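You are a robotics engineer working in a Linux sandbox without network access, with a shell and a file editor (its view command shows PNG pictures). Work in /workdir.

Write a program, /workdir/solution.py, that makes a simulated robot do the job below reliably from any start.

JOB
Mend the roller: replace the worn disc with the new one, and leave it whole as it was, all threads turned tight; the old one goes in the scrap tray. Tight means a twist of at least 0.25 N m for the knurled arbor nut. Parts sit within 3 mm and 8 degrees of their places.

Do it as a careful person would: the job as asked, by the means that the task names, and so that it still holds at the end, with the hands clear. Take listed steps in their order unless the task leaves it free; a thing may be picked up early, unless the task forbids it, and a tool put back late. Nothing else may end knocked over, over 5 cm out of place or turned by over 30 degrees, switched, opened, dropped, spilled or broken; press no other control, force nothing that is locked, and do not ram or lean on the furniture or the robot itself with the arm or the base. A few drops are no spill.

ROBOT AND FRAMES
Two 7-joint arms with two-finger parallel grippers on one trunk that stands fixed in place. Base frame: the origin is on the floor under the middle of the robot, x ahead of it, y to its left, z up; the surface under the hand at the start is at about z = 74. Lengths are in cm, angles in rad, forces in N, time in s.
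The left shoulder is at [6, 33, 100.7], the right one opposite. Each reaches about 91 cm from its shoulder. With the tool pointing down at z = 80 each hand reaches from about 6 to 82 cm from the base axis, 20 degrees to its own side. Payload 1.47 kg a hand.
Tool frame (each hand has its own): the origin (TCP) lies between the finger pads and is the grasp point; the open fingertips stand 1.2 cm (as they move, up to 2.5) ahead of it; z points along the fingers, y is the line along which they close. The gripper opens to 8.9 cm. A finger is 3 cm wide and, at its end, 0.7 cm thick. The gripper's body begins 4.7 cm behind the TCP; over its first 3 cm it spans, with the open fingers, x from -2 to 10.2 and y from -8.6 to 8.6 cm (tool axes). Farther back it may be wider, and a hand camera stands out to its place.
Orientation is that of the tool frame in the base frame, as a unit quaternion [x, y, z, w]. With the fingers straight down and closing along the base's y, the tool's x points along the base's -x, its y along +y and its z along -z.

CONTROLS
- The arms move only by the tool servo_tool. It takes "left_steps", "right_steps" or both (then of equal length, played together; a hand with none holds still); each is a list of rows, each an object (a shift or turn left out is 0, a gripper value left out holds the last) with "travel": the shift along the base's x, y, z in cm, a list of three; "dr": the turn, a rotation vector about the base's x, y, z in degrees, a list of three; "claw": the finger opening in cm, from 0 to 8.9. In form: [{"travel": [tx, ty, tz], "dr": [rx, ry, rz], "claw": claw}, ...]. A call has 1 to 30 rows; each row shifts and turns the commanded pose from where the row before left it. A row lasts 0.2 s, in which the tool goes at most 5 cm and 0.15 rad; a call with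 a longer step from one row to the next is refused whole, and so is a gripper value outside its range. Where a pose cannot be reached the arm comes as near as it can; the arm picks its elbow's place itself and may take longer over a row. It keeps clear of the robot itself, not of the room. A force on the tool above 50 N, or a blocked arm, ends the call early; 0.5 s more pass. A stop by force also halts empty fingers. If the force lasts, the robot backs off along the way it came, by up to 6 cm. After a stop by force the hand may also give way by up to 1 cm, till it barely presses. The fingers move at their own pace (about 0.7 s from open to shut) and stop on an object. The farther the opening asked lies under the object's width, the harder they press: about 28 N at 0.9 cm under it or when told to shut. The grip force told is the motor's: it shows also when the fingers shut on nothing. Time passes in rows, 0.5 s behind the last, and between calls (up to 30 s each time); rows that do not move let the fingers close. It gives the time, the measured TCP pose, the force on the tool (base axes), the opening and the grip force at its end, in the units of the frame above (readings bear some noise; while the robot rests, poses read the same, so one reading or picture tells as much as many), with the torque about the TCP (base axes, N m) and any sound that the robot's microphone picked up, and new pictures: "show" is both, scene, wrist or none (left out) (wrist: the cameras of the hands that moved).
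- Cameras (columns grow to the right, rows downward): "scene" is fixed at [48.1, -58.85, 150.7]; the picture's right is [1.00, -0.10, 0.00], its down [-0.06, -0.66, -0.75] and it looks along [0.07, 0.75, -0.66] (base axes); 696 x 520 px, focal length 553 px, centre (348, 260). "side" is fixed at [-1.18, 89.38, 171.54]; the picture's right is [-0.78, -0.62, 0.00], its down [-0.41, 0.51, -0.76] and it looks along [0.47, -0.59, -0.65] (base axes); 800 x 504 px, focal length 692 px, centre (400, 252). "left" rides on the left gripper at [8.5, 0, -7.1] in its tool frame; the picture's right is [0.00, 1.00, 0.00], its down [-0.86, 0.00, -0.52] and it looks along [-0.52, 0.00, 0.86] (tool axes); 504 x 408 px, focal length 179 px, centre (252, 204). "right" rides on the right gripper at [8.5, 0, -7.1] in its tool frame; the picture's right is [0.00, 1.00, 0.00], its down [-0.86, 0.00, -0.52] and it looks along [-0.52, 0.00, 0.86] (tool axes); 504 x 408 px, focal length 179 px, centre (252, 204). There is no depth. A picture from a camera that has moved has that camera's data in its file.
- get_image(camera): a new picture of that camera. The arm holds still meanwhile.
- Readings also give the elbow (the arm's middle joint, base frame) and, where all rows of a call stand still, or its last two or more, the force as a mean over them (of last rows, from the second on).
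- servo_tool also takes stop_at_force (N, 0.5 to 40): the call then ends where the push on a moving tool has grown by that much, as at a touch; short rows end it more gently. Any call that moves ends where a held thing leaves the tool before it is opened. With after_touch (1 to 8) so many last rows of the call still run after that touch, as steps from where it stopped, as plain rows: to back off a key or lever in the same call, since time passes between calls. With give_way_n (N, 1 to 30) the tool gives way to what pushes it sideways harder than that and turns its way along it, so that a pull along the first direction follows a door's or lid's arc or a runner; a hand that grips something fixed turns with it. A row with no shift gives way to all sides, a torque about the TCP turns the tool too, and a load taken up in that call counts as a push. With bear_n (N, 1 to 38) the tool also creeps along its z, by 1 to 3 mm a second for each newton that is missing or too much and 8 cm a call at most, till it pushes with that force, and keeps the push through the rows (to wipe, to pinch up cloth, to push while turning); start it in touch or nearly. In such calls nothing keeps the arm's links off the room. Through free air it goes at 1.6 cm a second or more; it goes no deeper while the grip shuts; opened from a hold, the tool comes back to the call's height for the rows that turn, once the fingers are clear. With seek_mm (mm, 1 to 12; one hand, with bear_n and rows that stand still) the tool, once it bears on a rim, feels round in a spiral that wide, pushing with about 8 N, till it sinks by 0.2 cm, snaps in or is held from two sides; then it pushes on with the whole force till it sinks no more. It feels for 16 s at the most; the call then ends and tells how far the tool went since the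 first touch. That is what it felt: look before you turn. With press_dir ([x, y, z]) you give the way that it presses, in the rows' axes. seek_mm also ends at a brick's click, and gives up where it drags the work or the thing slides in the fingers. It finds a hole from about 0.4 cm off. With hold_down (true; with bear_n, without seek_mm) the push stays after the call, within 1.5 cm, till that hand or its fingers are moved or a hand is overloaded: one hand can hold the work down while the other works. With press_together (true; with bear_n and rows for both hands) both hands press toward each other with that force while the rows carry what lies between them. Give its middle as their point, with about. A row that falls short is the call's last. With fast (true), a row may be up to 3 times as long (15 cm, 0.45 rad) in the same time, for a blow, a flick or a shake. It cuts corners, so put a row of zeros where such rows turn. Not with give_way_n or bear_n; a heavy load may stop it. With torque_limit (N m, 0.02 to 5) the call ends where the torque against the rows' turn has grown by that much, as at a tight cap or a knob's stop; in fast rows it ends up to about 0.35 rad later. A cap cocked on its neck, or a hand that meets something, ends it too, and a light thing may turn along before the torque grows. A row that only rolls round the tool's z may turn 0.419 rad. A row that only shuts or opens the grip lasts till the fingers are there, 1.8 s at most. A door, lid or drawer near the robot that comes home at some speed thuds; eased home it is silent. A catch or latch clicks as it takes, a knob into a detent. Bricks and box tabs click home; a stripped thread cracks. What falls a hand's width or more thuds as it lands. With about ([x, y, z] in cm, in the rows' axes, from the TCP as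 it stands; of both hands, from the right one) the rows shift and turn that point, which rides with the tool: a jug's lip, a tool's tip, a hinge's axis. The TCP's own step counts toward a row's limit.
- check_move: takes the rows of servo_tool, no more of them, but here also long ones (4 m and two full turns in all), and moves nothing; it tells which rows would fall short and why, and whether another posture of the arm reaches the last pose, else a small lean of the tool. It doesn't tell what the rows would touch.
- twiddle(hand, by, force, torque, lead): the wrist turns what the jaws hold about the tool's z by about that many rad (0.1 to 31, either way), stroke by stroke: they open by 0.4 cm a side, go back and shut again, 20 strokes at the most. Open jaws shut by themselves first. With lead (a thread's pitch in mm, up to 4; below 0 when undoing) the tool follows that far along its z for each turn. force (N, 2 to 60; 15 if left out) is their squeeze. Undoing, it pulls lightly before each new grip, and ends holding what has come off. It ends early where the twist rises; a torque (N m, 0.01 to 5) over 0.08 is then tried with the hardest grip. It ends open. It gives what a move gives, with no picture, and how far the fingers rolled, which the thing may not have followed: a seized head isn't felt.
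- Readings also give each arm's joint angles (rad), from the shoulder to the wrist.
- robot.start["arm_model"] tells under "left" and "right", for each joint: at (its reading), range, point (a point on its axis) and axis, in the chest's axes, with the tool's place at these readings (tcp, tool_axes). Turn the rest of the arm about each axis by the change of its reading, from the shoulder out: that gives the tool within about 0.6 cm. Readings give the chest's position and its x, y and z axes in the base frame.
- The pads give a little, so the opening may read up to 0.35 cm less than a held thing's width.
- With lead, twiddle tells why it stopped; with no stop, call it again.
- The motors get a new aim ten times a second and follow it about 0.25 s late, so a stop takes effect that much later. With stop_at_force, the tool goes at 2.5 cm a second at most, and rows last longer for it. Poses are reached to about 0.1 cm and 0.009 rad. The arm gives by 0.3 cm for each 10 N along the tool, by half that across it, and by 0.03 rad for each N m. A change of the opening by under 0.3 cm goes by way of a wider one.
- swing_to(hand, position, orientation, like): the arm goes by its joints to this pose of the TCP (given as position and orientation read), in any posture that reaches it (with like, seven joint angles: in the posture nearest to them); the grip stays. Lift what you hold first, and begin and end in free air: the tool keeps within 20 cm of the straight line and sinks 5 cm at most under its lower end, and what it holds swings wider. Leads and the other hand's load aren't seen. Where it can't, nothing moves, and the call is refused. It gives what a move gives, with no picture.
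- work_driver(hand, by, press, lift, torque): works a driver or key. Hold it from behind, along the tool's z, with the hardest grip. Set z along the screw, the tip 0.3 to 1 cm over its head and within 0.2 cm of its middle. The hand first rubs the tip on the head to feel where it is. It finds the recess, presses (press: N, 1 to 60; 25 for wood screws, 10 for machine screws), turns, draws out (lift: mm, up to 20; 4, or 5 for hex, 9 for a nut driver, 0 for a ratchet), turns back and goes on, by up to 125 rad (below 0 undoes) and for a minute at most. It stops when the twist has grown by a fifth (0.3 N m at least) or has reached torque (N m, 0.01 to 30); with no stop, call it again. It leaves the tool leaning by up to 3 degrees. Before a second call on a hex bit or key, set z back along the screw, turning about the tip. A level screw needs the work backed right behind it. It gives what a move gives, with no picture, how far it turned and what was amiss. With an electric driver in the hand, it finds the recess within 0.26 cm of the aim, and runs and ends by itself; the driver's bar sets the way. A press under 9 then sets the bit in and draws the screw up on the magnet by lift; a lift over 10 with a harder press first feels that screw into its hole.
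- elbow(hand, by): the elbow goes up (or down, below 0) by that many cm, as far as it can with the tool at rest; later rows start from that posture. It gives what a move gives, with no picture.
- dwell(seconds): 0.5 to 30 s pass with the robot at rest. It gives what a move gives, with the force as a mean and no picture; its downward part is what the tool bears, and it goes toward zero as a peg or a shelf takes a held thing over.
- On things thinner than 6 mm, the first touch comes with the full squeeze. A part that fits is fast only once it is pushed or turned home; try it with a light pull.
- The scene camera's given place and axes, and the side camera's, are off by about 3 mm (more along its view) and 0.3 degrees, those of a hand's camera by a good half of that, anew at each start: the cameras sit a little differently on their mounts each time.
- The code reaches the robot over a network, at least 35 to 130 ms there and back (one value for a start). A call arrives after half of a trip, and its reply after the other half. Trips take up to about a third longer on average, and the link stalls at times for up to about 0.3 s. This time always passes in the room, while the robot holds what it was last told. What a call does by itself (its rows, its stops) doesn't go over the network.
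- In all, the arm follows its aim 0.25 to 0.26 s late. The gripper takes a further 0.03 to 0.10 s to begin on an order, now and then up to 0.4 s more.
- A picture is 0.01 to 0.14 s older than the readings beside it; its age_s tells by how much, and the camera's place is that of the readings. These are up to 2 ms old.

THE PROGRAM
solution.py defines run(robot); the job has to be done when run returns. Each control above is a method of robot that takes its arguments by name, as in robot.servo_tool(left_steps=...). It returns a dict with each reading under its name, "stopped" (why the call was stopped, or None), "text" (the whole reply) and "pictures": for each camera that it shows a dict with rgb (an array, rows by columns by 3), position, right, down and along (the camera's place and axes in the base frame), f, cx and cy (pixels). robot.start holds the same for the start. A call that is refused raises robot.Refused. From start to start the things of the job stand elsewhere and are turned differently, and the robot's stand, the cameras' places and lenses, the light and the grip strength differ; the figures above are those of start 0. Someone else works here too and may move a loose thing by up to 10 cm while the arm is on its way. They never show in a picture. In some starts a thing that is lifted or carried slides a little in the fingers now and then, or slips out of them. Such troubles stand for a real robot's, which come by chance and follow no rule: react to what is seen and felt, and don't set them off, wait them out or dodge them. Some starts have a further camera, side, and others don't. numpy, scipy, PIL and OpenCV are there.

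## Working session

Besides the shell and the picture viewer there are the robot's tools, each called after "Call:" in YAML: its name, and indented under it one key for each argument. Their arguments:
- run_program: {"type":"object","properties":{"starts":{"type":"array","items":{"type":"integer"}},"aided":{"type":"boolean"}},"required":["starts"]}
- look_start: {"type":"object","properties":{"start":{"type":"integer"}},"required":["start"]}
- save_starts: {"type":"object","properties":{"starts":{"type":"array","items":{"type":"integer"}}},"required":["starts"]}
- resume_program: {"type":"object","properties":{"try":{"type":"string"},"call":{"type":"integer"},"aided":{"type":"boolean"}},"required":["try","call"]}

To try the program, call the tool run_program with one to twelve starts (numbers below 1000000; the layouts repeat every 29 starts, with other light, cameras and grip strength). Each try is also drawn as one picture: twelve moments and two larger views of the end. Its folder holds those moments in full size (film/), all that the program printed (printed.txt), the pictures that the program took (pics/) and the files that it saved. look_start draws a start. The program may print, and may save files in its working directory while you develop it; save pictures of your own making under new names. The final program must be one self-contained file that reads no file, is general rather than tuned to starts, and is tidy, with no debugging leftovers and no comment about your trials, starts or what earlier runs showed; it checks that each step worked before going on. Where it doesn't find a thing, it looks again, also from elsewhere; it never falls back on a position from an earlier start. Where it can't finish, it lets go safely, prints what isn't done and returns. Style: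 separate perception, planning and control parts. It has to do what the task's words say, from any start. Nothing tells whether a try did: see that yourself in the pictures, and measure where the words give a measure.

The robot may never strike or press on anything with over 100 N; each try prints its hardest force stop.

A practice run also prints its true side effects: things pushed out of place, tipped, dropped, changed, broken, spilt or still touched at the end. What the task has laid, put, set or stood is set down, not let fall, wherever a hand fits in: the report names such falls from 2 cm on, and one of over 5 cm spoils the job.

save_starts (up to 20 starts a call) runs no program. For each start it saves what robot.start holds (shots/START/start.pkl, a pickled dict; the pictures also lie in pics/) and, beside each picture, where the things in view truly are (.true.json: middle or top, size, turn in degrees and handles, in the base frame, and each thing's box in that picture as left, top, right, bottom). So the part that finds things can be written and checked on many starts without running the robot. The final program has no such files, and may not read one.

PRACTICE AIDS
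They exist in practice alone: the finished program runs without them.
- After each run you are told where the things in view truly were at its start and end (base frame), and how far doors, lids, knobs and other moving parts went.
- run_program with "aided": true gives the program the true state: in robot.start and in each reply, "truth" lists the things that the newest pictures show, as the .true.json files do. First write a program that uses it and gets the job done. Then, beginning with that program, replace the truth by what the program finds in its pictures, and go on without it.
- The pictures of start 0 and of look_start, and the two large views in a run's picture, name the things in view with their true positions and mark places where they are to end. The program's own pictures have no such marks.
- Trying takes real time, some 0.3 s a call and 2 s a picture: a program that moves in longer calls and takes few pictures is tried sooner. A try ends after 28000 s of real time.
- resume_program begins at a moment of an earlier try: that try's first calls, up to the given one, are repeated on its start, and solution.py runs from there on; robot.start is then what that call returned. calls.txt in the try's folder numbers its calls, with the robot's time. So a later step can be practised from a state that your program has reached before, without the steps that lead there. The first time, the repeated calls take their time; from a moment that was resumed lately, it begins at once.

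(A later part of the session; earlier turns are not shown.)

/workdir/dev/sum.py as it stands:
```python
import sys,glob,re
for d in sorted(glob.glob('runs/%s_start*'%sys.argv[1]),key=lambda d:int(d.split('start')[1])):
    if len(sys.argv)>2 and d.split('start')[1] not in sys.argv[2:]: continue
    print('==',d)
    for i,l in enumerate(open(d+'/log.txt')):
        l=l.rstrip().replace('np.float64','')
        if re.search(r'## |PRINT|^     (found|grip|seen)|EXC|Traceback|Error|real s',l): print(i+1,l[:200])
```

Call:
run_program:
  starts: [69,70,71,72,73,74,75,76,77,78,79,80]
  aided: true

```text
start 69: the program ran to its end; ended at 890 s after 318 calls; force stops 0; side effects: none; picture: runs/022_start69/film.png
truly, at the start (base frame, cm): disc middle [51.5, 13.0, 79.3], turned -90.0 degrees; disc middle [51.5, 13.0, 82.5], turned -90.0 degrees; disc middle [56.4, 36.0, 75.1], turned 40.0 degrees; disc middle [51.5, 13.0, 88.9], turned -90.0 degrees; roller flange middle [51.5, 13.0, 90.5], turned -90.0 degrees; knurled arbor nut middle [51.5, 13.0, 92.0], turned -90.0 degrees; worn disc middle [51.5, 13.0, 85.7], turned -90.0 degrees; scrap top [62.1, -7.4, 74.4], turned -88.0 degrees; scrap tray middle [62.1, -7.4, 75.7], turned -88.0 degrees
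truly, at the end (base frame, cm): disc middle [51.5, 13.0, 79.3], turned -90.0 degrees; disc middle [51.5, 13.0, 82.5], turned -90.0 degrees; disc middle [51.5, 13.0, 85.7], turned 30.0 degrees; disc middle [51.5, 13.0, 88.9], turned -90.0 degrees; roller flange middle [51.5, 13.0, 90.5], turned -90.0 degrees; knurled arbor nut middle [51.5, 13.0, 92.0], turned -172.0 degrees; worn disc middle [62.1, -7.5, 75.5], turned -102.0 degrees; scrap top [62.1, -7.4, 74.4], turned -88.0 degrees
Trying again: the spacer slipped out of the fingers.
The roller is mended and tight, and the worn disc is in the tray.

start 70: the program ran to its end; ended at 892 s after 345 calls; force stops 0; side effects: none; picture: runs/022_start70/film.png
truly, at the start (base frame, cm): disc middle [66.5, 8.0, 79.3], turned -90.0 degrees; disc middle [66.5, 8.0, 82.5], turned -90.0 degrees; disc middle [68.4, 26.9, 75.1], turned -57.0 degrees; disc middle [66.5, 8.0, 88.9], turned -90.0 degrees; roller flange middle [66.5, 8.0, 90.5], turned -90.0 degrees; knurled arbor nut middle [66.5, 8.0, 92.0], turned -90.0 degrees; worn disc middle [66.5, 8.0, 85.7], turned -90.0 degrees; scrap top [74.8, -18.2, 74.4], turned -112.0 degrees
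truly, at the end (base frame, cm): disc middle [66.5, 8.0, 79.3], turned -90.0 degrees; disc middle [66.5, 8.0, 82.5], turned -90.0 degrees; disc middle [66.5, 8.0, 85.7], turned -90.0 degrees; disc middle [66.5, 8.0, 88.9], turned -90.0 degrees; roller flange middle [66.5, 8.1, 90.5], turned -150.0 degrees; knurled arbor nut middle [66.5, 8.0, 92.0], turned 176.0 degrees; worn disc middle [75.2, -18.4, 75.5], turned -117.0 degrees; scrap top [74.8, -18.2, 74.4], turned -112.0 degrees
Trying again: the flange does not sit well in the fingers.
The roller is mended and tight, and the worn disc is in the tray.

start 71: the program ran to its end; ended at 1116 s after 447 calls; force stops 0; side effects: none; picture: runs/022_start71/film.png
truly, at the start (base frame, cm): disc middle [56.5, 8.0, 79.3], turned -90.0 degrees; disc middle [56.5, 8.0, 82.5], turned -90.0 degrees; disc middle [60.1, 36.6, 75.1], turned 124.0 degrees; disc middle [56.5, 8.0, 88.9], turned -90.0 degrees; roller flange middle [56.5, 8.0, 90.5], turned -90.0 degrees; knurled arbor nut middle [56.5, 8.0, 92.0], turned -90.0 degrees; worn disc middle [56.5, 8.0, 85.7], turned -90.0 degrees; scrap top [52.9, -12.6, 74.4], turned -113.0 degrees; scrap tray middle [52.9, -12.6, 75.7], turned -113.0 degrees
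truly, at the end (base frame, cm): disc middle [56.5, 8.0, 79.3], turned -90.0 degrees; disc middle [56.5, 8.0, 82.5], turned -90.0 degrees; disc middle [56.5, 8.0, 85.7], turned 90.0 degrees; disc middle [56.5, 8.0, 88.9], turned -151.0 degrees; roller flange middle [56.5, 8.0, 90.5], turned -151.0 degrees; knurled arbor nut middle [56.5, 8.0, 91.9], turned -158.0 degrees; worn disc middle [53.1, -12.6, 75.5], turned -132.0 degrees; scrap top [52.9, -12.6, 74.4], turned -113.0 degrees
Trying again: the disc has been moved.
Trying again: the flange slipped out of the fingers.
Trying again: the flange slipped out of the fingers.
Trying again: the flange slipped out of the fingers.
Trying again: the flange slipped out of the fingers.
The roller is mended and tight, and the worn disc is in the tray.

start 72: the program ran to its end; ended at 845 s after 290 calls; force stops 0; side effects: none; picture: runs/022_start72/film.png
truly, at the start (base frame, cm): disc middle [51.5, -27.0, 79.3], turned -90.0 degrees; disc middle [51.5, -27.0, 82.5], turned -90.0 degrees; disc middle [51.2, -1.8, 75.1], turned -178.0 degrees; disc middle [51.5, -27.0, 88.9], turned -90.0 degrees; roller flange middle [51.5, -27.0, 90.5], turned -90.0 degrees; knurled arbor nut middle [51.5, -27.0, 92.0], turned -90.0 degrees; worn disc middle [51.5, -27.0, 85.7], turned -90.0 degrees; scrap top [47.6, -47.6, 74.4], turned -110.0 degrees; scrap tray middle [47.6, -47.6, 75.7], turned -110.0 degrees
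truly, at the end (base frame, cm): disc middle [51.5, -27.0, 79.3], turned -90.0 degrees; disc middle [51.5, -27.0, 82.5], turned -90.0 degrees; disc middle [51.5, -27.0, 85.7], turned 150.0 degrees; disc middle [51.5, -27.0, 88.9], turned -90.0 degrees; roller flange middle [51.5, -27.0, 90.5], turned -90.0 degrees; knurled arbor nut middle [51.5, -27.0, 92.0], turned 36.0 degrees; worn disc middle [48.1, -47.6, 75.5], turned -117.0 degrees; scrap top [47.6, -47.6, 74.4], turned -110.0 degrees; scrap tray middle [47.6, -47.6, 75.7], turned -110.0 degrees
The roller is mended and tight, and the worn disc is in the tray.

start 73: the program ran to its end; ended at 812 s after 291 calls; force stops 0; side effects: none; picture: runs/022_start73/film.png
truly, at the start (base frame, cm): disc middle [51.5, -7.0, 79.3], turned -90.0 degrees; disc middle [51.5, -7.0, 82.5], turned -90.0 degrees; disc middle [35.1, 2.6, 75.1], turned 0.0 degrees; disc middle [51.5, -7.0, 88.9], turned -90.0 degrees; roller flange middle [51.5, -7.0, 90.5], turned -90.0 degrees; knurled arbor nut middle [51.5, -7.0, 92.0], turned -90.0 degrees; worn disc middle [51.5, -7.0, 85.7], turned -90.0 degrees; scrap top [48.5, -32.2, 74.4], turned -113.0 degrees
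truly, at the end (base frame, cm): disc middle [51.5, -7.0, 79.3], turned -90.0 degrees; disc middle [51.5, -7.0, 82.5], turned -90.0 degrees; spacer middle [51.5, -7.0, 84.1], turned -90.0 degrees; disc middle [51.5, -7.0, 85.7], turned -30.0 degrees; disc middle [51.5, -7.0, 88.9], turned -90.0 degrees; roller flange middle [51.5, -7.0, 90.5], turned -90.0 degrees; knurled arbor nut middle [51.5, -7.0, 91.9], turned -140.0 degrees; worn disc middle [48.6, -32.0, 75.5], turned -94.0 degrees; scrap top [48.5, -32.2, 74.4], turned -113.0 degrees; scrap tray middle [48.5, -32.2, 75.7], turned -113.0 degrees
The roller is mended and tight, and the worn disc is in the tray.

start 74: the program ran to its end; ended at 966 s after 367 calls; force stops 0; side effects: none; picture: runs/022_start74/film.png
truly, at the start (base frame, cm): disc middle [66.5, 8.0, 79.3], turned -90.0 degrees; disc middle [66.5, 8.0, 82.5], turned -90.0 degrees; disc middle [69.2, 25.8, 75.1], turned 38.0 degrees; disc middle [66.5, 8.0, 88.9], turned -90.0 degrees; roller flange middle [66.5, 8.0, 90.5], turned -90.0 degrees; knurled arbor nut middle [66.5, 8.0, 92.0], turned -90.0 degrees; worn disc middle [66.5, 8.0, 85.7], turned -90.0 degrees; scrap top [72.5, -15.8, 74.4], turned -126.0 degrees
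truly, at the end (base frame, cm): disc middle [66.5, 8.0, 79.3], turned -90.0 degrees; disc middle [66.5, 8.0, 82.5], turned -90.0 degrees; disc middle [66.5, 8.0, 85.7], turned 30.0 degrees; disc middle [66.5, 8.0, 88.9], turned -90.0 degrees; roller flange middle [66.5, 8.0, 90.5], turned -150.0 degrees; knurled arbor nut middle [66.5, 8.0, 92.0], turned 21.0 degrees; worn disc middle [72.9, -15.4, 75.5], turned -125.0 degrees; scrap top [72.5, -15.8, 74.4], turned -126.0 degrees
Trying again: the flange slipped out of the fingers.
Trying again: the flange slipped out of the fingers.
The roller is mended and tight, and the worn disc is in the tray.

start 75: the program ran to its end; ended at 791 s after 285 calls; force stops 0; side effects: none; picture: runs/022_start75/film.png
truly, at the start (base frame, cm): disc middle [51.5, 23.0, 79.3], turned -90.0 degrees; disc middle [51.5, 23.0, 82.5], turned -90.0 degrees; disc middle [61.4, 33.7, 75.1], turned -34.0 degrees; disc middle [51.5, 23.0, 88.9], turned -90.0 degrees; roller flange middle [51.5, 23.0, 90.5], turned -90.0 degrees; knurled arbor nut middle [51.5, 23.0, 92.0], turned -90.0 degrees; worn disc middle [51.5, 23.0, 85.7], turned -90.0 degrees; scrap top [61.5, 3.6, 74.4], turned -68.0 degrees
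truly, at the end (base frame, cm): disc middle [51.5, 23.0, 79.3], turned -90.0 degrees; disc middle [51.5, 23.0, 82.5], turned -90.0 degrees; disc middle [51.5, 23.0, 85.7], turned -91.0 degrees; disc middle [51.5, 23.0, 88.9], turned -90.0 degrees; roller flange middle [51.5, 23.0, 90.5], turned -90.0 degrees; knurled arbor nut middle [51.5, 23.0, 91.9], turned -144.0 degrees; worn disc middle [61.6, 3.4, 75.5], turned -106.0 degrees; scrap top [61.5, 3.6, 74.4], turned -68.0 degrees
The roller is mended and tight, and the worn disc is in the tray.

start 76: the program ran to its end; ended at 903 s after 318 calls; force stops 0; side effects: none; picture: runs/022_start76/film.png
truly, at the start (base frame, cm): disc middle [61.5, 13.0, 79.3], turned -90.0 degrees; disc middle [61.5, 13.0, 82.5], turned -90.0 degrees; disc middle [48.4, 30.7, 75.1], turned -174.0 degrees; disc middle [61.5, 13.0, 88.9], turned -90.0 degrees; roller flange middle [61.5, 13.0, 90.5], turned -90.0 degrees; knurled arbor nut middle [61.5, 13.0, 92.0], turned -90.0 degrees; worn disc middle [61.5, 13.0, 85.7], turned -90.0 degrees; scrap top [57.5, -11.9, 74.4], turned -97.0 degrees; scrap tray middle [57.5, -11.9, 75.7], turned -97.0 degrees
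truly, at the end (base frame, cm): disc middle [61.5, 13.0, 79.3], turned -90.0 degrees; disc middle [61.5, 13.0, 82.5], turned -90.0 degrees; disc middle [61.5, 13.0, 85.7], turned 150.0 degrees; disc middle [61.5, 13.0, 88.9], turned -150.0 degrees; roller flange middle [61.5, 13.0, 90.5], turned -30.0 degrees; knurled arbor nut middle [61.5, 13.0, 92.0], turned 37.0 degrees; worn disc middle [58.2, -12.1, 75.5], turned -123.0 degrees; scrap top [57.5, -11.9, 74.4], turned -97.0 degrees
Trying again: the disc is not where it was.
The roller is mended and tight, and the worn disc is in the tray.

start 77: the program ran to its end; ended at 841 s after 302 calls; force stops 0; side effects: none; picture: runs/022_start77/film.png
truly, at the start (base frame, cm): disc middle [61.5, 23.0, 79.3], turned -90.0 degrees; disc middle [61.5, 23.0, 82.5], turned -90.0 degrees; disc middle [71.8, 38.0, 75.1], turned 48.0 degrees; disc middle [61.5, 23.0, 88.9], turned -90.0 degrees; roller flange middle [61.5, 23.0, 90.5], turned -90.0 degrees; knurled arbor nut middle [61.5, 23.0, 92.0], turned -90.0 degrees; worn disc middle [61.5, 23.0, 85.7], turned -90.0 degrees; scrap top [54.4, 0.2, 74.4], turned -85.0 degrees; scrap tray middle [54.4, 0.2, 75.7], turned -85.0 degrees
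truly, at the end (base frame, cm): disc middle [61.5, 23.0, 79.3], turned -90.0 degrees; disc middle [61.5, 23.0, 82.5], turned -90.0 degrees; disc middle [61.5, 23.0, 85.7], turned -30.0 degrees; disc middle [61.5, 23.0, 88.9], turned -150.0 degrees; roller flange middle [61.5, 23.1, 90.5], turned -90.0 degrees; knurled arbor nut middle [61.5, 23.0, 92.0], turned -135.0 degrees; worn disc middle [54.6, -0.1, 75.5], turned -114.0 degrees; scrap top [54.4, 0.2, 74.4], turned -85.0 degrees
Trying again: the disc has been moved.
The roller is mended and tight, and the worn disc is in the tray.

start 78: the program ran to its end; ended at 1001 s after 361 calls; force stops 0; side effects: none; picture: runs/022_start78/film.png
truly, at the start (base frame, cm): disc middle [66.5, 8.0, 79.3], turned -90.0 degrees; disc middle [66.5, 8.0, 82.5], turned -90.0 degrees; disc middle [70.5, 23.7, 75.1], turned -41.0 degrees; disc middle [66.5, 8.0, 88.9], turned -90.0 degrees; roller flange middle [66.5, 8.0, 90.5], turned -90.0 degrees; knurled arbor nut middle [66.5, 8.0, 92.0], turned -90.0 degrees; worn disc middle [66.5, 8.0, 85.7], turned -90.0 degrees; scrap top [73.2, -10.5, 74.4], turned -106.0 degrees
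truly, at the end (base frame, cm): disc middle [66.5, 8.0, 79.3], turned -90.0 degrees; disc middle [66.5, 8.0, 82.5], turned -90.0 degrees; disc middle [66.5, 8.0, 85.7], turned -30.0 degrees; disc middle [66.5, 8.0, 88.9], turned -151.0 degrees; roller flange middle [66.5, 8.0, 90.5], turned -91.0 degrees; knurled arbor nut middle [66.5, 8.0, 92.0], turned 16.0 degrees; worn disc middle [73.6, -10.4, 75.5], turned 153.0 degrees; scrap top [73.2, -10.5, 74.4], turned -106.0 degrees
Trying again: the disc slipped out of the fingers.
The roller is mended and tight, and the worn disc is in the tray.

start 79: the program ran to its end; ended at 830 s after 300 calls; force stops 0; side effects: none; picture: runs/022_start79/film.png
truly, at the start (base frame, cm): disc middle [56.5, -22.0, 79.3], turned -90.0 degrees; disc middle [56.5, -22.0, 82.5], turned -90.0 degrees; disc middle [48.8, -2.4, 75.1], turned -59.0 degrees; disc middle [56.5, -22.0, 88.9], turned -90.0 degrees; roller flange middle [56.5, -22.0, 90.5], turned -90.0 degrees; knurled arbor nut middle [56.5, -22.0, 92.0], turned -90.0 degrees; worn disc middle [56.5, -22.0, 85.7], turned -90.0 degrees; scrap top [72.7, -43.9, 74.4], turned -102.0 degrees
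truly, at the end (base frame, cm): disc middle [56.5, -22.0, 79.3], turned -90.0 degrees; disc middle [56.5, -22.0, 82.5], turned -90.0 degrees; spacer middle [56.5, -22.0, 84.1], turned -90.0 degrees; disc middle [56.5, -22.0, 85.7], turned -90.0 degrees; spacer middle [56.5, -22.0, 87.3], turned -89.0 degrees; disc middle [56.5, -22.0, 88.9], turned -90.0 degrees; roller flange middle [56.5, -22.0, 90.5], turned -89.0 degrees; knurled arbor nut middle [56.5, -22.0, 92.0], turned 0.0 degrees; worn disc middle [72.9, -44.0, 75.5], turned -111.0 degrees; scrap top [72.7, -43.9, 74.4], turned -102.0 degrees
The roller is mended and tight, and the worn disc is in the tray.

start 80: the program ran to its end; ended at 830 s after 283 calls; force stops 0; side effects: none; picture: runs/022_start80/film.png
truly, at the start (base frame, cm): disc middle [56.5, -27.0, 79.3], turned -90.0 degrees; disc middle [56.5, -27.0, 82.5], turned -90.0 degrees; disc middle [62.2, -12.7, 75.1], turned 177.0 degrees; disc middle [56.5, -27.0, 88.9], turned -90.0 degrees; roller flange middle [56.5, -27.0, 90.5], turned -90.0 degrees; knurled arbor nut middle [56.5, -27.0, 92.0], turned -90.0 degrees; worn disc middle [56.5, -27.0, 85.7], turned -90.0 degrees; scrap top [56.8, -48.0, 74.4], turned -105.0 degrees
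truly, at the end (base frame, cm): disc middle [56.5, -27.0, 79.3], turned -90.0 degrees; disc middle [56.5, -27.0, 82.5], turned -90.0 degrees; spacer middle [56.5, -27.0, 84.1], turned -90.0 degrees; disc middle [56.5, -27.0, 85.7], turned 150.0 degrees; spacer middle [56.5, -27.0, 87.3], turned -90.0 degrees; disc middle [56.5, -27.0, 88.9], turned -90.0 degrees; roller flange middle [56.5, -27.0, 90.5], turned -89.0 degrees; knurled arbor nut middle [56.5, -27.0, 92.0], turned 28.0 degrees; worn disc middle [57.1, -48.0, 75.5], turned -113.0 degrees; scrap top [56.8, -48.0, 74.4], turned -105.0 degrees
The roller is mended and tight, and the worn disc is in the tray.
```

```bash
cd /workdir; cat dev/far3.txt; python3 dev/sum.py 022 | cut -c1-220; grep -n -B9 -A1 'PRINT Trying again: the flange' runs/022_start71/log.txt | cut -c1-230
```

```text
 018_start0/p270 spacer tilt 90 ra 7 dist 32 good 0.09 bad [((-0.1), [-5.0, -4.0]), ((-0.2), [-32.0, 14.0])]
 018_start10/p313 spacer tilt 90 ra 10 dist 30 good 0.01 bad [((-0.4), [-31.0, -22.0]), (-9.0, [-14.0, -5.0])]
 018_start3/p042 nut tilt 90 ra 26 dist 30 good 0.39 bad [((-0.2), [-3.0, 8.0]), ((-0.3), [-4.0, 8.0])]
 018_start5/p072 nut tilt 90 ra 15 dist 32 good -0.26 bad [((0.0), [-27.0, 3.0]), ((-0.3), [-6.0, -16.0])]
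 018_start5/p142 disc tilt 0 ra 34 dist 48 good 0.79 bad [((1.0), [-23.0, -22.0]), ((0.5), [-23.0, -22.0])]
UNSEEN 018_start8/p043 nut tilt 90 ra 50 dist 39 good -9.00 bad [((0.6), [11.0, 21.0]), ((-0.2), [10.0, 26.0])]
 018_start9/p330 worn disc tilt 8 ra 16 dist 30 good -9.00 bad [((0.0), [-18.0, -15.0]), (-9.0, [-31.0, -18.0])]
nut good [0.13 2.15 2.82 4.53] bad [-0.15 -0.09  0.54  1.89]
flange good [2.04 2.63 3.77 4.82] bad [-0.09 -0.01  0.4   2.35]
spacer good [1.34 2.91 3.18 5.13] bad [-0.21 -0.11 -0.    0.43]
disc good [1.88 2.46 2.99 3.55] bad [-9.   -9.    0.1   0.98]
worn disc good [2.79 3.97 4.19 6.65] bad [-9.   -0.46 -0.08  0.04]
== runs/022_start69
163 PRINT Trying again: the spacer slipped out of the fingers.
192      seen [([37.27, 20.31, 74.53], 1, (5.3)), ([37.27, 20.31, 74.53], 1, (5.3)), ([37.27, 20.31, 74.53], 1, (5.29))]  TRUE [37.3, 20.3, 74.5] tilt 0
193      found on the bench [37.27, 20.31, 74.45] 0  TRUE [37.3, 20.3, 74.5] tilt 0
453 PRINT The roller is mended and tight, and the worn disc is in the tray.
454 real s 1214
== runs/022_start70
388 PRINT Trying again: the flange does not sit well in the fingers.
488 PRINT The roller is mended and tight, and the worn disc is in the tray.
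489 real s 1233
== runs/022_start71
294 PRINT Trying again: the disc has been moved.
360 PRINT Trying again: the flange slipped out of the fingers.
388      seen [([52.02, 23.24, 74.61], 0, (4.15)), ([52.02, 23.25, 74.62], 1, (4.12)), ([52.02, 23.24, 74.61], 0, (4.12))]  TRUE [52.0, 23.2, 74.5] tilt 0
389      found on the bench [52.02, 23.24, 74.47] 0  TRUE [52.0, 23.2, 74.5] tilt 0
412 PRINT Trying again: the flange slipped out of the fingers.
440      seen [([52.09, 23.28, 74.65], 0, (4.19)), ([52.09, 23.27, 74.65], 0, (4.16)), ([52.09, 23.28, 74.65], 0, (4.15))]  TRUE [52.1, 23.3, 74.5] tilt 0
441      found on the bench [52.09, 23.28, 74.47] 0  TRUE [52.1, 23.3, 74.5] tilt 0
463 PRINT Trying again: the flange slipped out of the fingers.
494      seen [([55.34, 19.98, 74.72], 1, (4.17)), ([55.34, 19.97, 74.72], 1, (4.17)), ([55.34, 19.97, 74.72], 1, (4.15))]  TRUE [55.3, 20.0, 74.5] tilt 0
495      found askew [55.34, 19.98, 74.47] 0  TRUE [55.3, 20.0, 74.5] tilt 0
506      grip [([1.25, 0.0, 2.11], [-29.0, 0.0])]
512 PRINT Trying again: the flange slipped out of the fingers.
542      seen [([54.8, 21.35, 74.75], 0, (4.16)), ([54.8, 21.35, 74.75], 0, (4.16)), ([54.8, 21.34, 74.74], 0, (4.11))]  TRUE [54.8, 21.3, 74.5] tilt 0
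543      found on the bench [54.8, 21.35, 74.47] 0  TRUE [54.8, 21.3, 74.5] tilt 0
639 PRINT The roller is mended and tight, and the worn disc is in the tray.
640 real s 1503
== runs/022_start72
416 PRINT The roller is mended and tight, and the worn disc is in the tray.
417 real s 1170
== runs/022_start73
416 PRINT The roller is mended and tight, and the worn disc is in the tray.
417 real s 1132
== runs/022_start74
110 PRINT Trying again: the flange slipped out of the fingers.
136      seen [([56.84, -6.84, 74.6], 1, (4.68)), ([56.84, -6.84, 74.59], 1, (4.67)), ([56.84, -6.84, 74.6], 1, (4.67))]  TRUE [56.8, -6.8, 74.5] tilt 0
137      found on the bench [56.84, -6.84, 74.44] 0  TRUE [56.8, -6.8, 74.5] tilt 0
401 PRINT Trying again: the flange slipped out of the fingers.
432      seen [([58.41, -4.65, 74.62], 1, (4.33)), ([58.41, -4.65, 74.62], 1, (4.3)), ([58.41, -4.65, 74.62], 1, (4.3))]  TRUE [58.4, -4.6, 74.5] tilt 0
433      found on the bench [58.41, -4.65, 74.44] 0  TRUE [58.4, -4.6, 74.5] tilt 0
524 PRINT The roller is mended and tight, and the worn disc is in the tray.
525 real s 1310
== runs/022_start75
409 PRINT The roller is mended and tight, and the worn disc is in the tray.
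410 real s 1122
== runs/022_start76
300 PRINT Trying again: the disc is not where it was.
326      seen [([39.98, 1.65, 75.18], 1, (5.05)), ([40.0, 1.64, 75.22], 1, (5.01)), ([39.99, 1.64, 75.16], 1, (4.95))]  TRUE [40.0, 1.6, 75.1] tilt 0
327      found on the bench [39.98, 1.65, 75.05] 0  TRUE [40.0, 1.6, 75.1] tilt 0
458 PRINT The roller is mended and tight, and the worn disc is in the tray.
459 real s 1256
== runs/022_start77
294 PRINT Trying again: the disc has been moved.
436 PRINT The roller is mended and tight, and the worn disc is in the tray.
437 real s 1187
== runs/022_start78
350 PRINT Trying again: the disc slipped out of the fingers.
376      seen [([55.06, 22.47, 74.68], 1, (4.67)), ([55.07, 22.46, 74.69], 1, (2.83)), ([55.07, 22.46, 74.69], 1, (2.78))]  TRUE [55.1, 22.5, 75.1] tilt 0
377      found on the bench [55.06, 22.47, 75.04] 0  TRUE [55.1, 22.5, 75.1] tilt 0
509 PRINT The roller is mended and tight, and the worn disc is in the tray.
510 real s 1338
== runs/022_start79
427 PRINT The roller is mended and tight, and the worn disc is in the tray.
428 real s 1168
== runs/022_start80
408 PRINT The roller is mended and tight, and the worn disc is in the tray.
409 real s 1177
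351-#242 t575 l 4r [0.04, -0.17, 0.06] g5.0 -> p[51.97, 23.39, 76.48] h-12.1 lean[0.1, 0.1] F[0.0, -0.1, 0.0] gap7.37 q7 0.0  
352-#243 t576 l 2r [-0.02, 0.08, -0.05] g5.0 -> p[51.98, 23.51, 76.39] h-11.6 lean[-0.3, -0.3] F[0.2, 0.0, -0.6] gap7.37 q7 0.0  
353-#244 t578 l 1r [0.0, 0.0, 0.0] claw 4.0 g- -> p[52.02, 23.48, 76.42] h-11.6 lean[-0.3, -0.3] F[0.2, -0.6, 0.8] gap5.38 q7 0.0  
354-#245 t579 l dwell g- -> p[52.02, 23.48, 76.42] h-11.6 lean[-0.3, -0.3] F[-0.2, -0.1, 0.2] gap5.38 q7 0.0  
355-#246 image left
356-     find flange r1.0 () {'coloured': False} -> [51.92, 23.49, 74.97] turn 14.4 tilt [0.1, -0.0] sup 0.84  TRUE [52.0, 23.5, 75.0] yaw 15 tilt 0
357->> thread_on flange
358-#247 t580 l 4r [0.0, 0.0, 6.55] g- -> p[52.03, 23.52, 83.12] h-11.6 lean[-0.3, -0.3] F[0.4, 0.2, -0.1] gap3.99 q7 0.0  
359-#248 t582 l 1r [0.0, 0.0, 0.0] claw 6.8 g- -> p[52.04, 23.5, 83.13] h-11.6 lean[-0.3, -0.3] F[0.9, 0.2, -0.5] gap6.80 q7 0.0  
360:PRINT Trying again: the flange slipped out of the fingers.
361->> put_on flange
--
403-     find flange r2.5 () {} -> [51.96, 23.14, 74.97] turn 10.0 tilt [0.0, 0.1] sup 0.73  TRUE [52.0, 23.2, 75.0] yaw 9 tilt 0
404-#279 t643 l 4r [0.12, 0.01, -0.11] g5.0 -> p[51.99, 23.13, 76.41] h60.1 lean[-0.1, 0.2] F[-0.2, 0.0, -0.9] gap7.38 q7 1.3  
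405-#280 t644 l 1r [0.0, 0.0, 0.0] claw 4.0 g- -> p[51.99, 23.18, 76.39] h59.7 lean[0.1, -0.2] F[0.0, 0.0, -0.2] gap5.37 q7 1.2  
406-#281 t645 l dwell g- -> p[51.99, 23.18, 76.39] h59.7 lean[0.1, -0.2] F[-0.8, 0.5, 0.0] gap5.37 q7 1.2  
407-#282 image left
408-     find flange r1.0 () {'coloured': False} -> [51.98, 23.15, 74.97] turn 9.6 tilt [0.1, 0.1] sup 0.68  TRUE [52.1, 23.2, 75.0] yaw 9 tilt 0
409->> thread_on flange
410-#283 t647 l 4r [0.0, 0.0, 6.58] g- -> p[52.03, 23.15, 82.99] h59.7 lean[0.1, -0.1] F[0.6, -0.4, -0.9] gap4.03 q7 1.2  
411-#284 t648 l 1r [0.0, 0.0, 0.0] claw 6.8 g- -> p[52.03, 23.15, 83.0] h59.7 lean[0.2, -0.1] F[-0.8, 0.0, -0.5] gap6.84 q7 1.2  
412:PRINT Trying again: the flange slipped out of the fingers.
413->> put_on flange
--
454-     find flange r2.5 () {} -> [52.12, 23.36, 74.97] turn 9.0 tilt [0.1, 0.0] sup 0.73  TRUE [52.1, 23.3, 75.0] yaw 8 tilt 0
455-#314 t705 l 1r [0.0, 0.0, 0.0] claw 4.0 g- -> p[52.1, 23.33, 76.5] h-120.1 lean[-0.2, -0.3] F[0.5, -0.2, 0.9] gap5.35 q7 -1.9  
456-#315 t706 l dwell g- -> p[52.11, 23.33, 76.5] h-120.1 lean[-0.2, -0.3] F[-0.5, -0.2, -0.2] gap5.35 q7 -1.9  
457-#316 image left
458-     find flange r1.0 () {'coloured': False} -> [52.13, 23.37, 74.97] turn 9.0 tilt [0.0, -0.0] sup 0.70  TRUE [52.1, 23.3, 75.0] yaw 8 tilt 0
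459->> thread_on flange
460-#317 t708 l 4r [0.0, 0.0, 6.47] g- -> p[52.1, 23.37, 82.99] h-120.1 lean[-0.2, -0.3] F[0.3, -1.0, -1.8] gap5.35 q7 -1.9  
461-#318 t711 l 22r [4.4, -15.37, 15.01] g- -> p[54.37, 15.02, 97.03] h-61.5 lean[0.3, -0.3] F[0.3, 0.2, -0.4] gap3.98 q7 -0.7 STOP stopped in row 14 (left hand): the held thing left the tool; the commanded  heard: thud
462-#319 t712 l 1r [0.0, 0.0, 0.0] claw 6.8 g- -> p[54.4, 15.14, 97.05] h-61.7 lean[0.2, -0.3] F[0.1, 0.0, -0.1] gap6.75 q7 -0.7  
463:PRINT Trying again: the flange slipped out of the fingers.
464->> put_on flange
--
503-#349 t782 l 17r [0.03, -1.35, -2.06] g6.0 -> p[55.24, 20.08, 76.93] h94.9 lean[2.5, -32.1] F[0.4, -0.8, -0.3] gap7.38 q7 0.9  
504-#350 t783 l 1r [0.0, 0.0, 0.0] claw 4.0 g- -> p[55.24, 20.07, 76.94] h94.8 lean[2.6, -32.1] F[0.9, 0.5, 0.9] gap5.41 q7 0.9  
505-#351 t785 l 6r [-0.11, 1.4, 2.07] g10.0 -> p[55.04, 21.58, 78.97] h94.9 lean[2.6, -32.1] F[-0.1, 0.0, -2.6] gap5.41 q7 0.9  
506-     grip [([1.25, 0.0, 2.11], [-29.0, 0.0])]
507->> put_down left [55.0, 24.0, 73.97]
508-#352 check every row is in reach
509-#353 t786 l 3r [0.0, 0.0, 4.0] g- -> p[55.07, 21.57, 83.06] h94.8 lean[2.6, -32.1] F[0.1, -0.1, -0.4] gap5.41 q7 1.0  
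510-#354 t788 l 5r [-0.09, 2.35, -0.09] g- -> p[55.06, 22.12, 82.95] h90.3 lean[0.1, -30.9] F[-1.6, 0.2, -0.1] gap3.95 q7 1.0 STOP stopped in row 3 (left hand): the held thing left the tool; the commanded p 
511-#355 t789 l 1r [0.0, 0.0, 0.0] claw 6.8 g- -> p[55.01, 22.08, 83.0] h90.1 lean[-0.1, -30.9] F[0.3, 0.9, -0.3] gap6.76 q7 1.0  
512:PRINT Trying again: the flange slipped out of the fingers.
513->> put_on flange
```

```bash
cd /workdir && sed -n 368,412p runs/022_start70/log.txt | cut -c1-230; grep -h -B4 'slipped out' runs/022_start{69,74,78}/log.txt | cut -c1-230
```

```text
#260 t605 l 10r [0.11, 0.08, -4.82] g5.0 -> p[59.59, -7.98, 78.16] h-37.6 lean[0.1, -0.1] F[-0.4, 0.3, 1.1] gap7.33 q7 -0.0  
#261 t606 l dwell g- -> p[59.6, -7.96, 78.17] h-37.6 lean[0.1, -0.1] F[-0.8, -0.6, -0.1] gap7.33 q7 -0.0  
#262 image left
     find flange r2.5 () {} -> [59.54, -7.99, 74.95] turn -15.1 tilt [0.3, -0.0] sup 0.87  TRUE [59.6, -8.0, 75.0] yaw -15 tilt 0
#263 t608 l 4r [-0.06, -0.03, -1.76] g5.0 -> p[59.57, -8.09, 76.5] h-37.6 lean[0.1, -0.1] F[-0.6, 0.7, -0.3] gap7.33 q7 0.0  
#264 t609 l dwell g- -> p[59.56, -8.05, 76.49] h-37.6 lean[0.1, -0.1] F[-0.1, 0.0, 0.0] gap7.33 q7 0.0  
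#265 image left
     find flange r2.5 () {} -> [59.53, -7.96, 74.95] turn -15.2 tilt [0.4, -0.2] sup 0.87  TRUE [59.6, -8.0, 75.0] yaw -15 tilt 0
#266 t611 l 3r [-0.03, 0.09, -0.08] g5.0 -> p[59.54, -7.97, 76.34] h-37.1 lean[-0.0, 0.3] F[-0.6, 0.1, 0.3] gap7.33 q7 0.0  
#267 t612 l 1r [0.0, 0.0, 0.0] claw 4.0 g- -> p[59.54, -7.97, 76.34] h-37.1 lean[-0.1, 0.1] F[0.5, -0.4, 0.1] gap5.35 q7 0.0  
#268 t613 l dwell g- -> p[59.54, -7.97, 76.35] h-37.1 lean[-0.1, 0.1] F[0.8, 0.0, 1.3] gap5.35 q7 0.0  
#269 image left
     find flange r1.0 () {'coloured': False} -> [59.55, -7.96, 74.96] turn -15.6 tilt [0.2, -0.0] sup 0.83  TRUE [59.6, -8.0, 75.0] yaw -15 tilt 0
>> thread_on flange
#270 t614 l 4r [0.0, 0.0, 6.6] g- -> p[59.55, -7.94, 83.13] h-37.1 lean[-0.0, 0.3] F[-0.5, -0.1, -1.5] gap5.35 q7 0.0  
#271 t618 l 13r [6.86, 15.99, 14.72] g- -> p[66.32, 7.99, 97.7] h-21.8 lean[0.0, -0.0] F[0.4, 0.9, -1.5] gap5.35 q7 -0.0  
#272 t619 l dwell g- -> p[66.37, 7.96, 97.67] h-21.8 lean[0.0, -0.0] F[-0.9, 0.1, -1.0] gap5.35 q7 -0.0  
#273 image left
     find flange r1.5 () {'height_sd': 0.4, 'tilt_sd': 0.1, 'coloured': False} -> [66.38, 7.97, 95.67] turn 0.7 tilt [0.4, -0.1] sup 0.72  TRUE [66.5, 7.9, 95.7] yaw 0 tilt 0
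     held [0.0, -0.01, 1.39] -> ([0.01, -0.01, 2.0], '[66.38, 7.97, 95.67] turn 0.7 tilt [0.4, -0.1]')
PRINT Trying again: the flange does not sit well in the fingers.
>> put_on flange
>> put_down left [65.0, 24.0, 73.95]
#274 check every row is in reach
#275 t622 l 13r [-1.38, 16.03, -14.72] g- -> p[64.98, 24.16, 82.93] h-20.5 lean[-0.0, -0.1] F[-0.1, 0.5, 0.0] gap5.35 q7 -0.3  
#276 t625 l 12r [0.01, -0.17, -5.97] g4.0 -> p[65.12, 24.05, 77.02] h-20.4 lean[0.1, -0.1] F[0.9, 0.4, -1.6] gap5.35 q7 -0.3  
#277 t627 l 16r [-0.13, -0.06, -1.56] g4.0 -> p[65.09, 23.99, 76.95] h-20.5 lean[0.1, -0.0] F[-0.4, -0.4, 0.2] gap5.35 q7 -0.3 STOP stopped in row 4 (left hand): the force on the tool changed by as much as w 
#278 t628 l 1r [0.0, 0.0, 0.0] claw 6.8 g- -> p[65.01, 23.98, 76.97] h-20.5 lean[0.1, -0.0] F[-0.1, 0.7, -0.1] gap6.84 q7 -0.3  
#279 t629 l 4r [0.0, 0.0, 1.5] g10.0 -> p[65.1, 23.91, 78.46] h-20.5 lean[0.1, -0.0] F[0.5, 0.7, 0.4] gap6.84 q7 -0.3  
>> pick left flange
#280 t630 l 2r [0.0, 0.0, 4.49] g- -> p[65.03, 24.09, 83.01] h-20.4 lean[0.1, -0.0] F[0.1, -0.1, -0.5] gap6.84 q7 -0.3  
#281 t634 l 16r [0.07, -0.09, -0.06] claw 7.4 g- -> p[65.21, 23.85, 82.97] h62.9 lean[-0.1, 0.1] F[-0.2, -0.1, -0.5] gap7.37 q7 1.1  
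#282 t635 l dwell g- -> p[65.15, 23.83, 82.98] h62.9 lean[-0.1, 0.1] F[0.4, 0.4, -0.3] gap7.37 q7 1.1  
#283 image left
     find flange r2.5 () {} -> [65.17, 23.89, 74.95] turn 1.3 tilt [0.1, 0.2] sup 0.80  TRUE [65.2, 24.0, 75.0] yaw 2 tilt 0
#284 t638 l 10r [0.02, 0.06, -4.77] g5.0 -> p[65.2, 23.9, 78.04] h63.3 lean[-0.3, -0.0] F[0.6, -0.1, 0.0] gap7.37 q7 1.1  
#285 t639 l dwell g- -> p[65.2, 23.89, 78.06] h63.3 lean[-0.3, -0.0] F[0.3, -0.1, 0.3] gap7.37 q7 1.1  
#286 image left
     find flange r2.5 () {} -> [65.14, 23.88, 74.95] turn 1.5 tilt [0.2, 0.1] sup 0.77  TRUE [65.2, 24.0, 75.0] yaw 2 tilt 0
#287 t641 l 4r [-0.06, -0.01, -1.65] g5.0 -> p[65.2, 23.87, 76.36] h63.3 lean[-0.3, 0.1] F[-0.4, -0.6, 0.0] gap7.37 q7 1.1  
#288 t642 l dwell g- -> p[65.21, 23.88, 76.41] h63.3 lean[-0.3, -0.0] F[-0.7, -0.3, 0.1] gap7.37 q7 1.1  
#289 image left
     find flange r2.5 () {} -> [65.14, 23.91, 74.95] turn 1.8 tilt [0.1, 0.1] sup 0.73  TRUE [65.2, 24.0, 75.0] yaw 2 tilt 0
#290 t643 l 1r [0.0, 0.0, 0.0] claw 4.0 g- -> p[65.21, 23.86, 76.43] h63.3 lean[0.3, 0.2] F[0.2, -0.6, 0.5] gap5.40 q7 1.1  
#291 t644 l dwell g- -> p[65.21, 23.86, 76.43] h63.3 lean[0.3, 0.2] F[0.0, 1.2, 1.1] gap5.40 q7 1.1  
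#105 t386 l 2r [0.0, 0.0, 2.13] g- -> p[51.39, 12.93, 97.98] h-24.2 lean[-0.1, -0.3] F[1.2, -0.7, 0.0] gap3.98 q7 0.0  
#106 t389 l 13r [-14.38, 7.52, -15.03] g- -> p[37.16, 20.4, 82.91] h-69.5 lean[0.5, -0.3] F[-0.1, 0.9, -0.3] gap3.79 q7 -0.9  
#107 t390 l 12r [-0.15, 0.05, -5.82] g4.0 -> p[37.11, 20.38, 82.42] h-69.5 lean[0.3, -0.4] F[0.1, -0.5, 1.1] gap2.60 q7 -0.9 STOP stopped in row 3 (left hand): the held thing left the tool; the commanded p 
#108 t392 l 1r [0.0, 0.0, 0.0] claw 5.4 g- -> p[37.11, 20.37, 82.41] h-69.5 lean[0.3, -0.4] F[0.3, -1.1, 0.1] gap5.38 q7 -0.9  
PRINT Trying again: the spacer slipped out of the fingers.
--
#64 check every row is in reach
#65 t315 l 2r [0.0, 0.0, 2.12] g- -> p[66.38, 7.91, 97.91] h-22.5 lean[0.1, 0.3] F[-0.9, -0.7, -1.6] gap5.35 q7 0.0  
#66 t319 l 13r [-9.85, -15.44, -14.97] g- -> p[56.63, -7.56, 83.03] h-38.6 lean[0.1, -0.3] F[-0.5, -0.2, -0.1] gap4.01 q7 0.1  heard: thud
#67 t320 l 1r [0.0, 0.0, 0.0] claw 6.8 g- -> p[56.55, -7.49, 83.02] h-38.6 lean[0.1, -0.3] F[0.2, -0.3, 0.2] gap6.81 q7 0.1  
PRINT Trying again: the flange slipped out of the fingers.
--
>> thread_on flange
#277 t654 l 4r [0.0, 0.0, 6.58] g- -> p[56.72, -6.87, 82.83] h-37.8 lean[-0.2, -0.2] F[0.1, -0.1, -2.0] gap5.36 q7 0.1  
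#278 t657 l 13r [9.77, 14.86, 15.03] g- -> p[61.82, 0.9, 96.12] h-29.8 lean[0.7, 0.0] F[1.0, 1.4, -0.1] gap3.98 q7 0.0 STOP stopped in row 9 (left hand): the held thing left the tool; the commanded p heard: thud
#279 t658 l 1r [0.0, 0.0, 0.0] claw 6.8 g- -> p[61.61, 0.57, 95.98] h-30.0 lean[0.5, -0.0] F[0.4, 0.5, 1.0] gap6.78 q7 0.0  
PRINT Trying again: the flange slipped out of the fingers.
--
     find disc r1.0 () {'coloured': False} -> [55.13, 22.52, 76.14] turn 10.5 tilt [-0.1, -0.0] sup 0.84  TRUE [55.2, 22.5, 76.2] yaw 11 tilt 0
>> thread_on disc
#247 t635 l 3r [0.0, 0.0, 5.11] g- -> p[55.19, 22.45, 82.8] h-12.2 lean[0.2, -0.1] F[0.0, 0.8, 0.4] gap2.55 q7 0.1  
#248 t636 l 1r [0.0, 0.0, 0.0] claw 5.4 g- -> p[55.2, 22.45, 82.83] h-12.2 lean[0.1, -0.1] F[0.1, -0.2, 0.0] gap5.36 q7 0.1  
PRINT Trying again: the disc slipped out of the fingers.
```

```bash
cd /workdir && cat dev/bias.py; python3 dev/bias.py 022
```

```text
import sys,glob,re,numpy as np
for d in sorted(sum([glob.glob('runs/%s_start*'%a) for a in sys.argv[1:]],[])):
    L=open(d+'/log.txt').read().split('\n'); free=[]; firm=[]; tries=[]; h=0
    for l in L:
        m=re.search(r' h(-?[\d.]+) lean',l)
        if m: h=np.radians(float(m[1]))
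        m=re.match(r"\s+find (.+?) r([\d.]+) .*-> \[(.*?)\] turn.*TRUE \[(.*?)\] yaw \S+ tilt (\d+)",l)
        if m and int(m[5])<3:
            e=np.array(eval(m[3]))-eval(m[4]); e=np.array([e[0]*np.cos(h)+e[1]*np.sin(h),-e[0]*np.sin(h)+e[1]*np.cos(h),e[2]])
            if abs(e).max()<1: (free if 'tilt_sd' in l else firm if m[2] in('1.0','0.6') else []).append(e)
        if l.startswith('>> thread_on'): tries.append(0); on=True
        elif l.startswith('>>'): on=False
        elif l.startswith('     held') and on: tries[-1]+=1
    f=lambda v:np.median(v,0).round(2) if v else None
    eye=re.findall(r'eye (\[.*\])','\n'.join(L))[-1]
    print(d[5:].ljust(12),'free',f(free),'firm',f(firm),'tries',tries,eye)
022_start69  free [-0.04  0.    0.  ] firm [-0.09 -0.   -0.05] tries [1, 1, 1, 1, 1] [8.499, -0.032, -7.016]
022_start70  free [-0.07  0.01 -0.03] firm [-0.12 -0.01 -0.05] tries [1, 1, 1, 1, 1, 1] [8.302, -0.285, -6.869]
022_start71  free [-0.07 -0.01 -0.03] firm [-0.09 -0.01 -0.03] tries [1, 1, 1, 0, 0, 0, 1, 1] [8.361, -0.032, -7.255]
022_start72  free [-0.08  0.01 -0.03] firm [-0.07  0.   -0.04] tries [1, 1, 1, 1, 1] [8.364, -0.065, -6.841]
022_start73  free [ 0.01 -0.    0.04] firm [-0.05  0.01 -0.03] tries [1, 1, 1, 1, 1] [8.597, -0.036, -7.181]
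022_start74  free [-0.04 -0.01 -0.05] firm [-0.06 -0.01 -0.05] tries [1, 1, 1, 0, 1, 1] [8.334, 0.063, -6.994]
022_start75  free [-0.07 -0.03 -0.01] firm [-0.08 -0.02 -0.05] tries [1, 1, 1, 1, 1] [8.617, 0.183, -6.979]
022_start76  free [-0.04  0.01  0.  ] firm [-0.11 -0.01 -0.05] tries [1, 1, 1, 1, 1] [8.674, -0.058, -7.354]
022_start77  free [-0.04 -0.01 -0.01] firm [-0.08  0.   -0.05] tries [1, 1, 1, 1, 2] [8.637, 0.12, -7.209]
022_start78  free [-0.06  0.   -0.03] firm [-0.07 -0.03 -0.06] tries [1, 1, 0, 1, 1, 1] [8.631, -0.029, -6.749]
022_start79  free [-0.02 -0.01  0.03] firm [-0.09 -0.   -0.03] tries [1, 1, 1, 1, 1] [8.407, -0.057, -6.955]
022_start80  free [-0.05  0.01  0.01] firm [-0.08  0.03 -0.04] tries [1, 1, 1, 1, 1] [8.666, 0.038, -7.292]
```

```bash
cd /workdir && grep -A14 '>> tighten' runs/022_start71/log.txt | cut -c1-420; tail -12 runs/022_start71/calls.txt | cut -c1-300; grep -h twiddle runs/022_start7[2-5]/log.txt | cut -c1-400
```

```text
>> tighten nut
#436 t927 l 1r [0.0, 0.0, 0.0] claw 5.4 g- -> p[56.41, 8.03, 97.11] h-26.4 lean[0.4, -0.1] F[-0.8, 0.1, 0.2] gap5.44 q7 0.0  
#437 t928 l 4r [0.05, -0.02, -1.99] g5.0 -> p[56.37, 8.0, 95.11] h-26.4 lean[-0.4, 0.1] F[0.4, 0.3, 0.4] gap5.49 q7 0.0  
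#438 t993 l twiddle 31.0 g- -> p[56.46, 8.0, 94.79] h172.5 lean[0.0, 0.1] F[0.3, 0.0, -0.3] gap5.73 q7 -2.7  fingers rolled: 18.5 | strokes: 7
#439 t1055 l twiddle 31.0 g- -> p[56.52, 8.01, 94.34] h147.1 lean[0.0, 0.0] F[-0.2, -0.3, 0.1] gap5.73 q7 -3.1  fingers rolled: 16.232 | strokes: 6
#440 t1102 l twiddle 22.6 g- -> p[56.57, 7.93, 94.26] h-52.9 lean[-0.3, -0.1] F[0.6, 0.4, -0.1] gap5.71 q7 -0.4 STOP the twist at the wrist rose to the torque asked for fingers rolled: 5.114 | strokes: 6
>> feel_top 93.41 1.3
#441 t1104 l 5r [0.0, 0.0, 2.48] g10.0 -> p[56.61, 7.99, 96.75] h-52.9 lean[-0.3, -0.1] F[0.8, 0.4, 0.5] gap5.71 q7 -0.4  
#442 t1105 l 5r [-0.15, 0.02, 0.0] g- -> p[56.43, 7.97, 96.75] h-26.2 lean[0.1, -0.1] F[0.6, 0.1, -0.4] gap5.71 q7 0.1  
#443 t1106 l 1r [0.0, 0.0, 0.0] claw 2.8 g- -> p[56.42, 7.98, 96.73] h-26.3 lean[-0.0, -0.1] F[0.6, 0.3, -0.4] gap2.86 q7 0.0  
#444 t1110 l 21r [0.04, 0.03, -2.09] g4.0 -> p[56.4, 7.93, 95.45] h-26.3 lean[0.0, -0.0] F[-0.4, -0.4, 0.1] gap2.86 q7 0.1 STOP stopped in row 17 (left hand): the force on the tool changed by as much as  
#445 t1111 l 2r [0.0, 0.0, 0.6] g10.0 -> p[56.35, 7.95, 96.04] h-26.3 lean[-0.0, -0.1] F[-0.6, 0.3, -0.6] gap2.86 q7 0.1  
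     top 92.92
>> leave
#446 t1112 l 2r [0.0, 0.0, 2.93] g- -> p[56.38, 8.06, 99.05] h-26.3 lean[0.1, -0.1] F[0.3, 0.0, 0.0] gap2.86 q7 0.0  
436 927.1 s servo_tool
437 928.5 s servo_tool
438 992.8 s twiddle
439 1055.3 s twiddle
440 1102.0 s twiddle
441 1103.6 s servo_tool
442 1105.2 s servo_tool
443 1106.4 s servo_tool
444 1110.4 s servo_tool
445 1111.4 s servo_tool
446 1112.4 s servo_tool
447 1115.8 s servo_tool
#35 t138 r twiddle -31.0 g- -> p[51.54, -27.02, 94.43] h156.9 lean[-0.4, 0.1] F[0.4, 1.1, 0.6] gap5.98 q7 -2.6  fingers rolled: -15.184 | strokes: 6
#36 t212 r twiddle -28.0 g- -> p[51.54, -27.0, 94.8] h157.0 lean[-0.0, -0.2] F[-1.0, -0.4, 0.1] gap5.91 q7 -2.6  fingers rolled: -15.708 | strokes: 6
#37 t282 r twiddle -14.7 g- -> p[51.53, -26.96, 95.15] h45.5 lean[-0.6, -0.6] F[-0.5, 0.6, -0.9] gap5.86 q7 -0.7  fingers rolled: -10.629 | strokes: 6
#281 t727 r twiddle 31.0 g- -> p[51.52, -26.99, 94.54] h-142.7 lean[-0.6, -0.3] F[0.2, -0.9, 0.7] gap5.97 q7 2.6  fingers rolled: 18.326 | strokes: 7
#282 t788 r twiddle 29.4 g- -> p[51.54, -26.98, 94.12] h-143.3 lean[-0.6, 0.4] F[1.2, 0.7, 0.2] gap5.88 q7 2.6  fingers rolled: 15.708 | strokes: 6
#283 t832 r twiddle 14.4 g- -> p[51.51, -27.02, 94.0] h71.4 lean[-0.0, 1.0] F[0.1, 1.2, 0.2] gap5.77 q7 -1.1 STOP the twist at the wrist rose to the torque asked for fingers rolled: 4.206 | strokes: 5
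#33 t134 r twiddle -31.0 g- -> p[51.59, -7.0, 94.37] h-171.1 lean[-0.0, 0.5] F[-0.4, -0.2, 0.4] gap6.01 q7 -2.7  fingers rolled: -15.359 | strokes: 6
#34 t208 r twiddle -24.8 g- -> p[51.53, -7.0, 94.76] h-170.9 lean[-0.3, -0.0] F[-0.2, -0.1, 0.6] gap5.98 q7 -2.7  fingers rolled: -15.708 | strokes: 6
#35 t252 r twiddle -10.8 g- -> p[51.5, -6.98, 95.54] h-170.8 lean[-0.1, -0.4] F[-0.7, 0.0, -1.5] gap3.88 q7 -2.7 STOP it has come off its thread and is still held fingers rolled: -9.425 | strokes: 4
#282 t695 r twiddle 31.0 g- -> p[51.5, -7.01, 94.64] h-120.7 lean[0.5, 0.5] F[-0.1, 0.2, -0.2] gap5.73 q7 2.6  fingers rolled: 18.326 | strokes: 7
#283 t756 r twiddle 31.0 g- -> p[51.49, -6.97, 94.29] h-121.2 lean[0.7, -0.1] F[0.1, -0.5, 0.3] gap5.73 q7 2.6  fingers rolled: 15.708 | strokes: 6
#284 t799 r twiddle 21.9 g- -> p[51.4, -7.01, 94.14] h17.6 lean[0.8, 0.0] F[0.2, -0.1, 0.2] gap5.73 q7 0.3 STOP the twist at the wrist rose to the torque asked for fingers rolled: 4.52 | strokes: 5
#34 t136 l twiddle -31.0 g- -> p[66.48, 8.01, 94.35] h147.0 lean[0.0, -0.3] F[0.1, 0.0, 0.3] gap5.89 q7 2.8  fingers rolled: -15.533 | strokes: 6
#35 t210 l twiddle -27.3 g- -> p[66.5, 7.97, 94.82] h147.2 lean[0.6, 0.7] F[0.0, -0.7, 0.4] gap5.76 q7 2.8  fingers rolled: -15.708 | strokes: 6
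#36 t272 l twiddle -10.4 g- -> p[66.41, 7.93, 95.12] h23.7 lean[0.1, 0.6] F[1.1, 0.3, -0.2] gap5.76 q7 0.8  fingers rolled: -10.42 | strokes: 5
#358 t847 l twiddle 31.0 g- -> p[66.54, 7.97, 94.65] h167.7 lean[0.4, 0.1] F[0.0, 0.2, 0.2] gap5.98 q7 -2.8  fingers rolled: 18.675 | strokes: 7
#359 t908 l twiddle 31.0 g- -> p[66.46, 8.01, 94.33] h167.1 lean[0.5, -0.3] F[0.2, 0.2, 0.6] gap5.96 q7 -2.8  fingers rolled: 15.708 | strokes: 6
#360 t953 l twiddle 20.5 g- -> p[66.47, 8.02, 94.23] h-37.1 lean[0.4, -0.6] F[-0.1, -0.7, -0.3] gap5.72 q7 -0.2 STOP the twist at the wrist rose to the torque asked for fingers rolled: 4.067 | strokes: 5
#35 t136 l twiddle -31.0 g- -> p[51.51, 23.01, 94.31] h137.8 lean[-0.5, -0.0] F[-1.0, -0.2, 0.4] gap5.89 q7 2.6  fingers rolled: -15.184 | strokes: 6
#36 t210 l twiddle -31.0 g- -> p[51.51, 22.95, 94.91] h138.1 lean[0.2, 0.2] F[-0.5, 0.1, -0.1] gap5.76 q7 2.6  fingers rolled: -15.708 | strokes: 6
#37 t254 l twiddle -9.7 g- -> p[51.63, 22.95, 95.52] h137.9 lean[-0.4, -0.2] F[0.1, -0.5, -0.8] gap3.80 q7 2.6 STOP it has come off its thread and is still held fingers rolled: -9.425 | strokes: 4
#276 t674 l twiddle 31.0 g- -> p[51.56, 23.03, 94.63] h-163.1 lean[-0.1, -0.0] F[0.0, -0.2, -0.7] gap5.79 q7 -2.6  fingers rolled: 18.326 | strokes: 7
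#277 t734 l twiddle 31.0 g- -> p[51.56, 23.04, 94.24] h-163.3 lean[0.4, 0.2] F[-0.5, 0.1, 0.0] gap5.79 q7 -2.6  fingers rolled: 15.708 | strokes: 6
#278 t778 l twiddle 21.2 g- -> p[51.46, 22.99, 94.14] h34.6 lean[0.1, 0.0] F[0.2, 0.9, -0.2] gap5.81 q7 0.8 STOP the twist at the wrist rose to the torque asked for fingers rolled: 4.643 | strokes: 5
```

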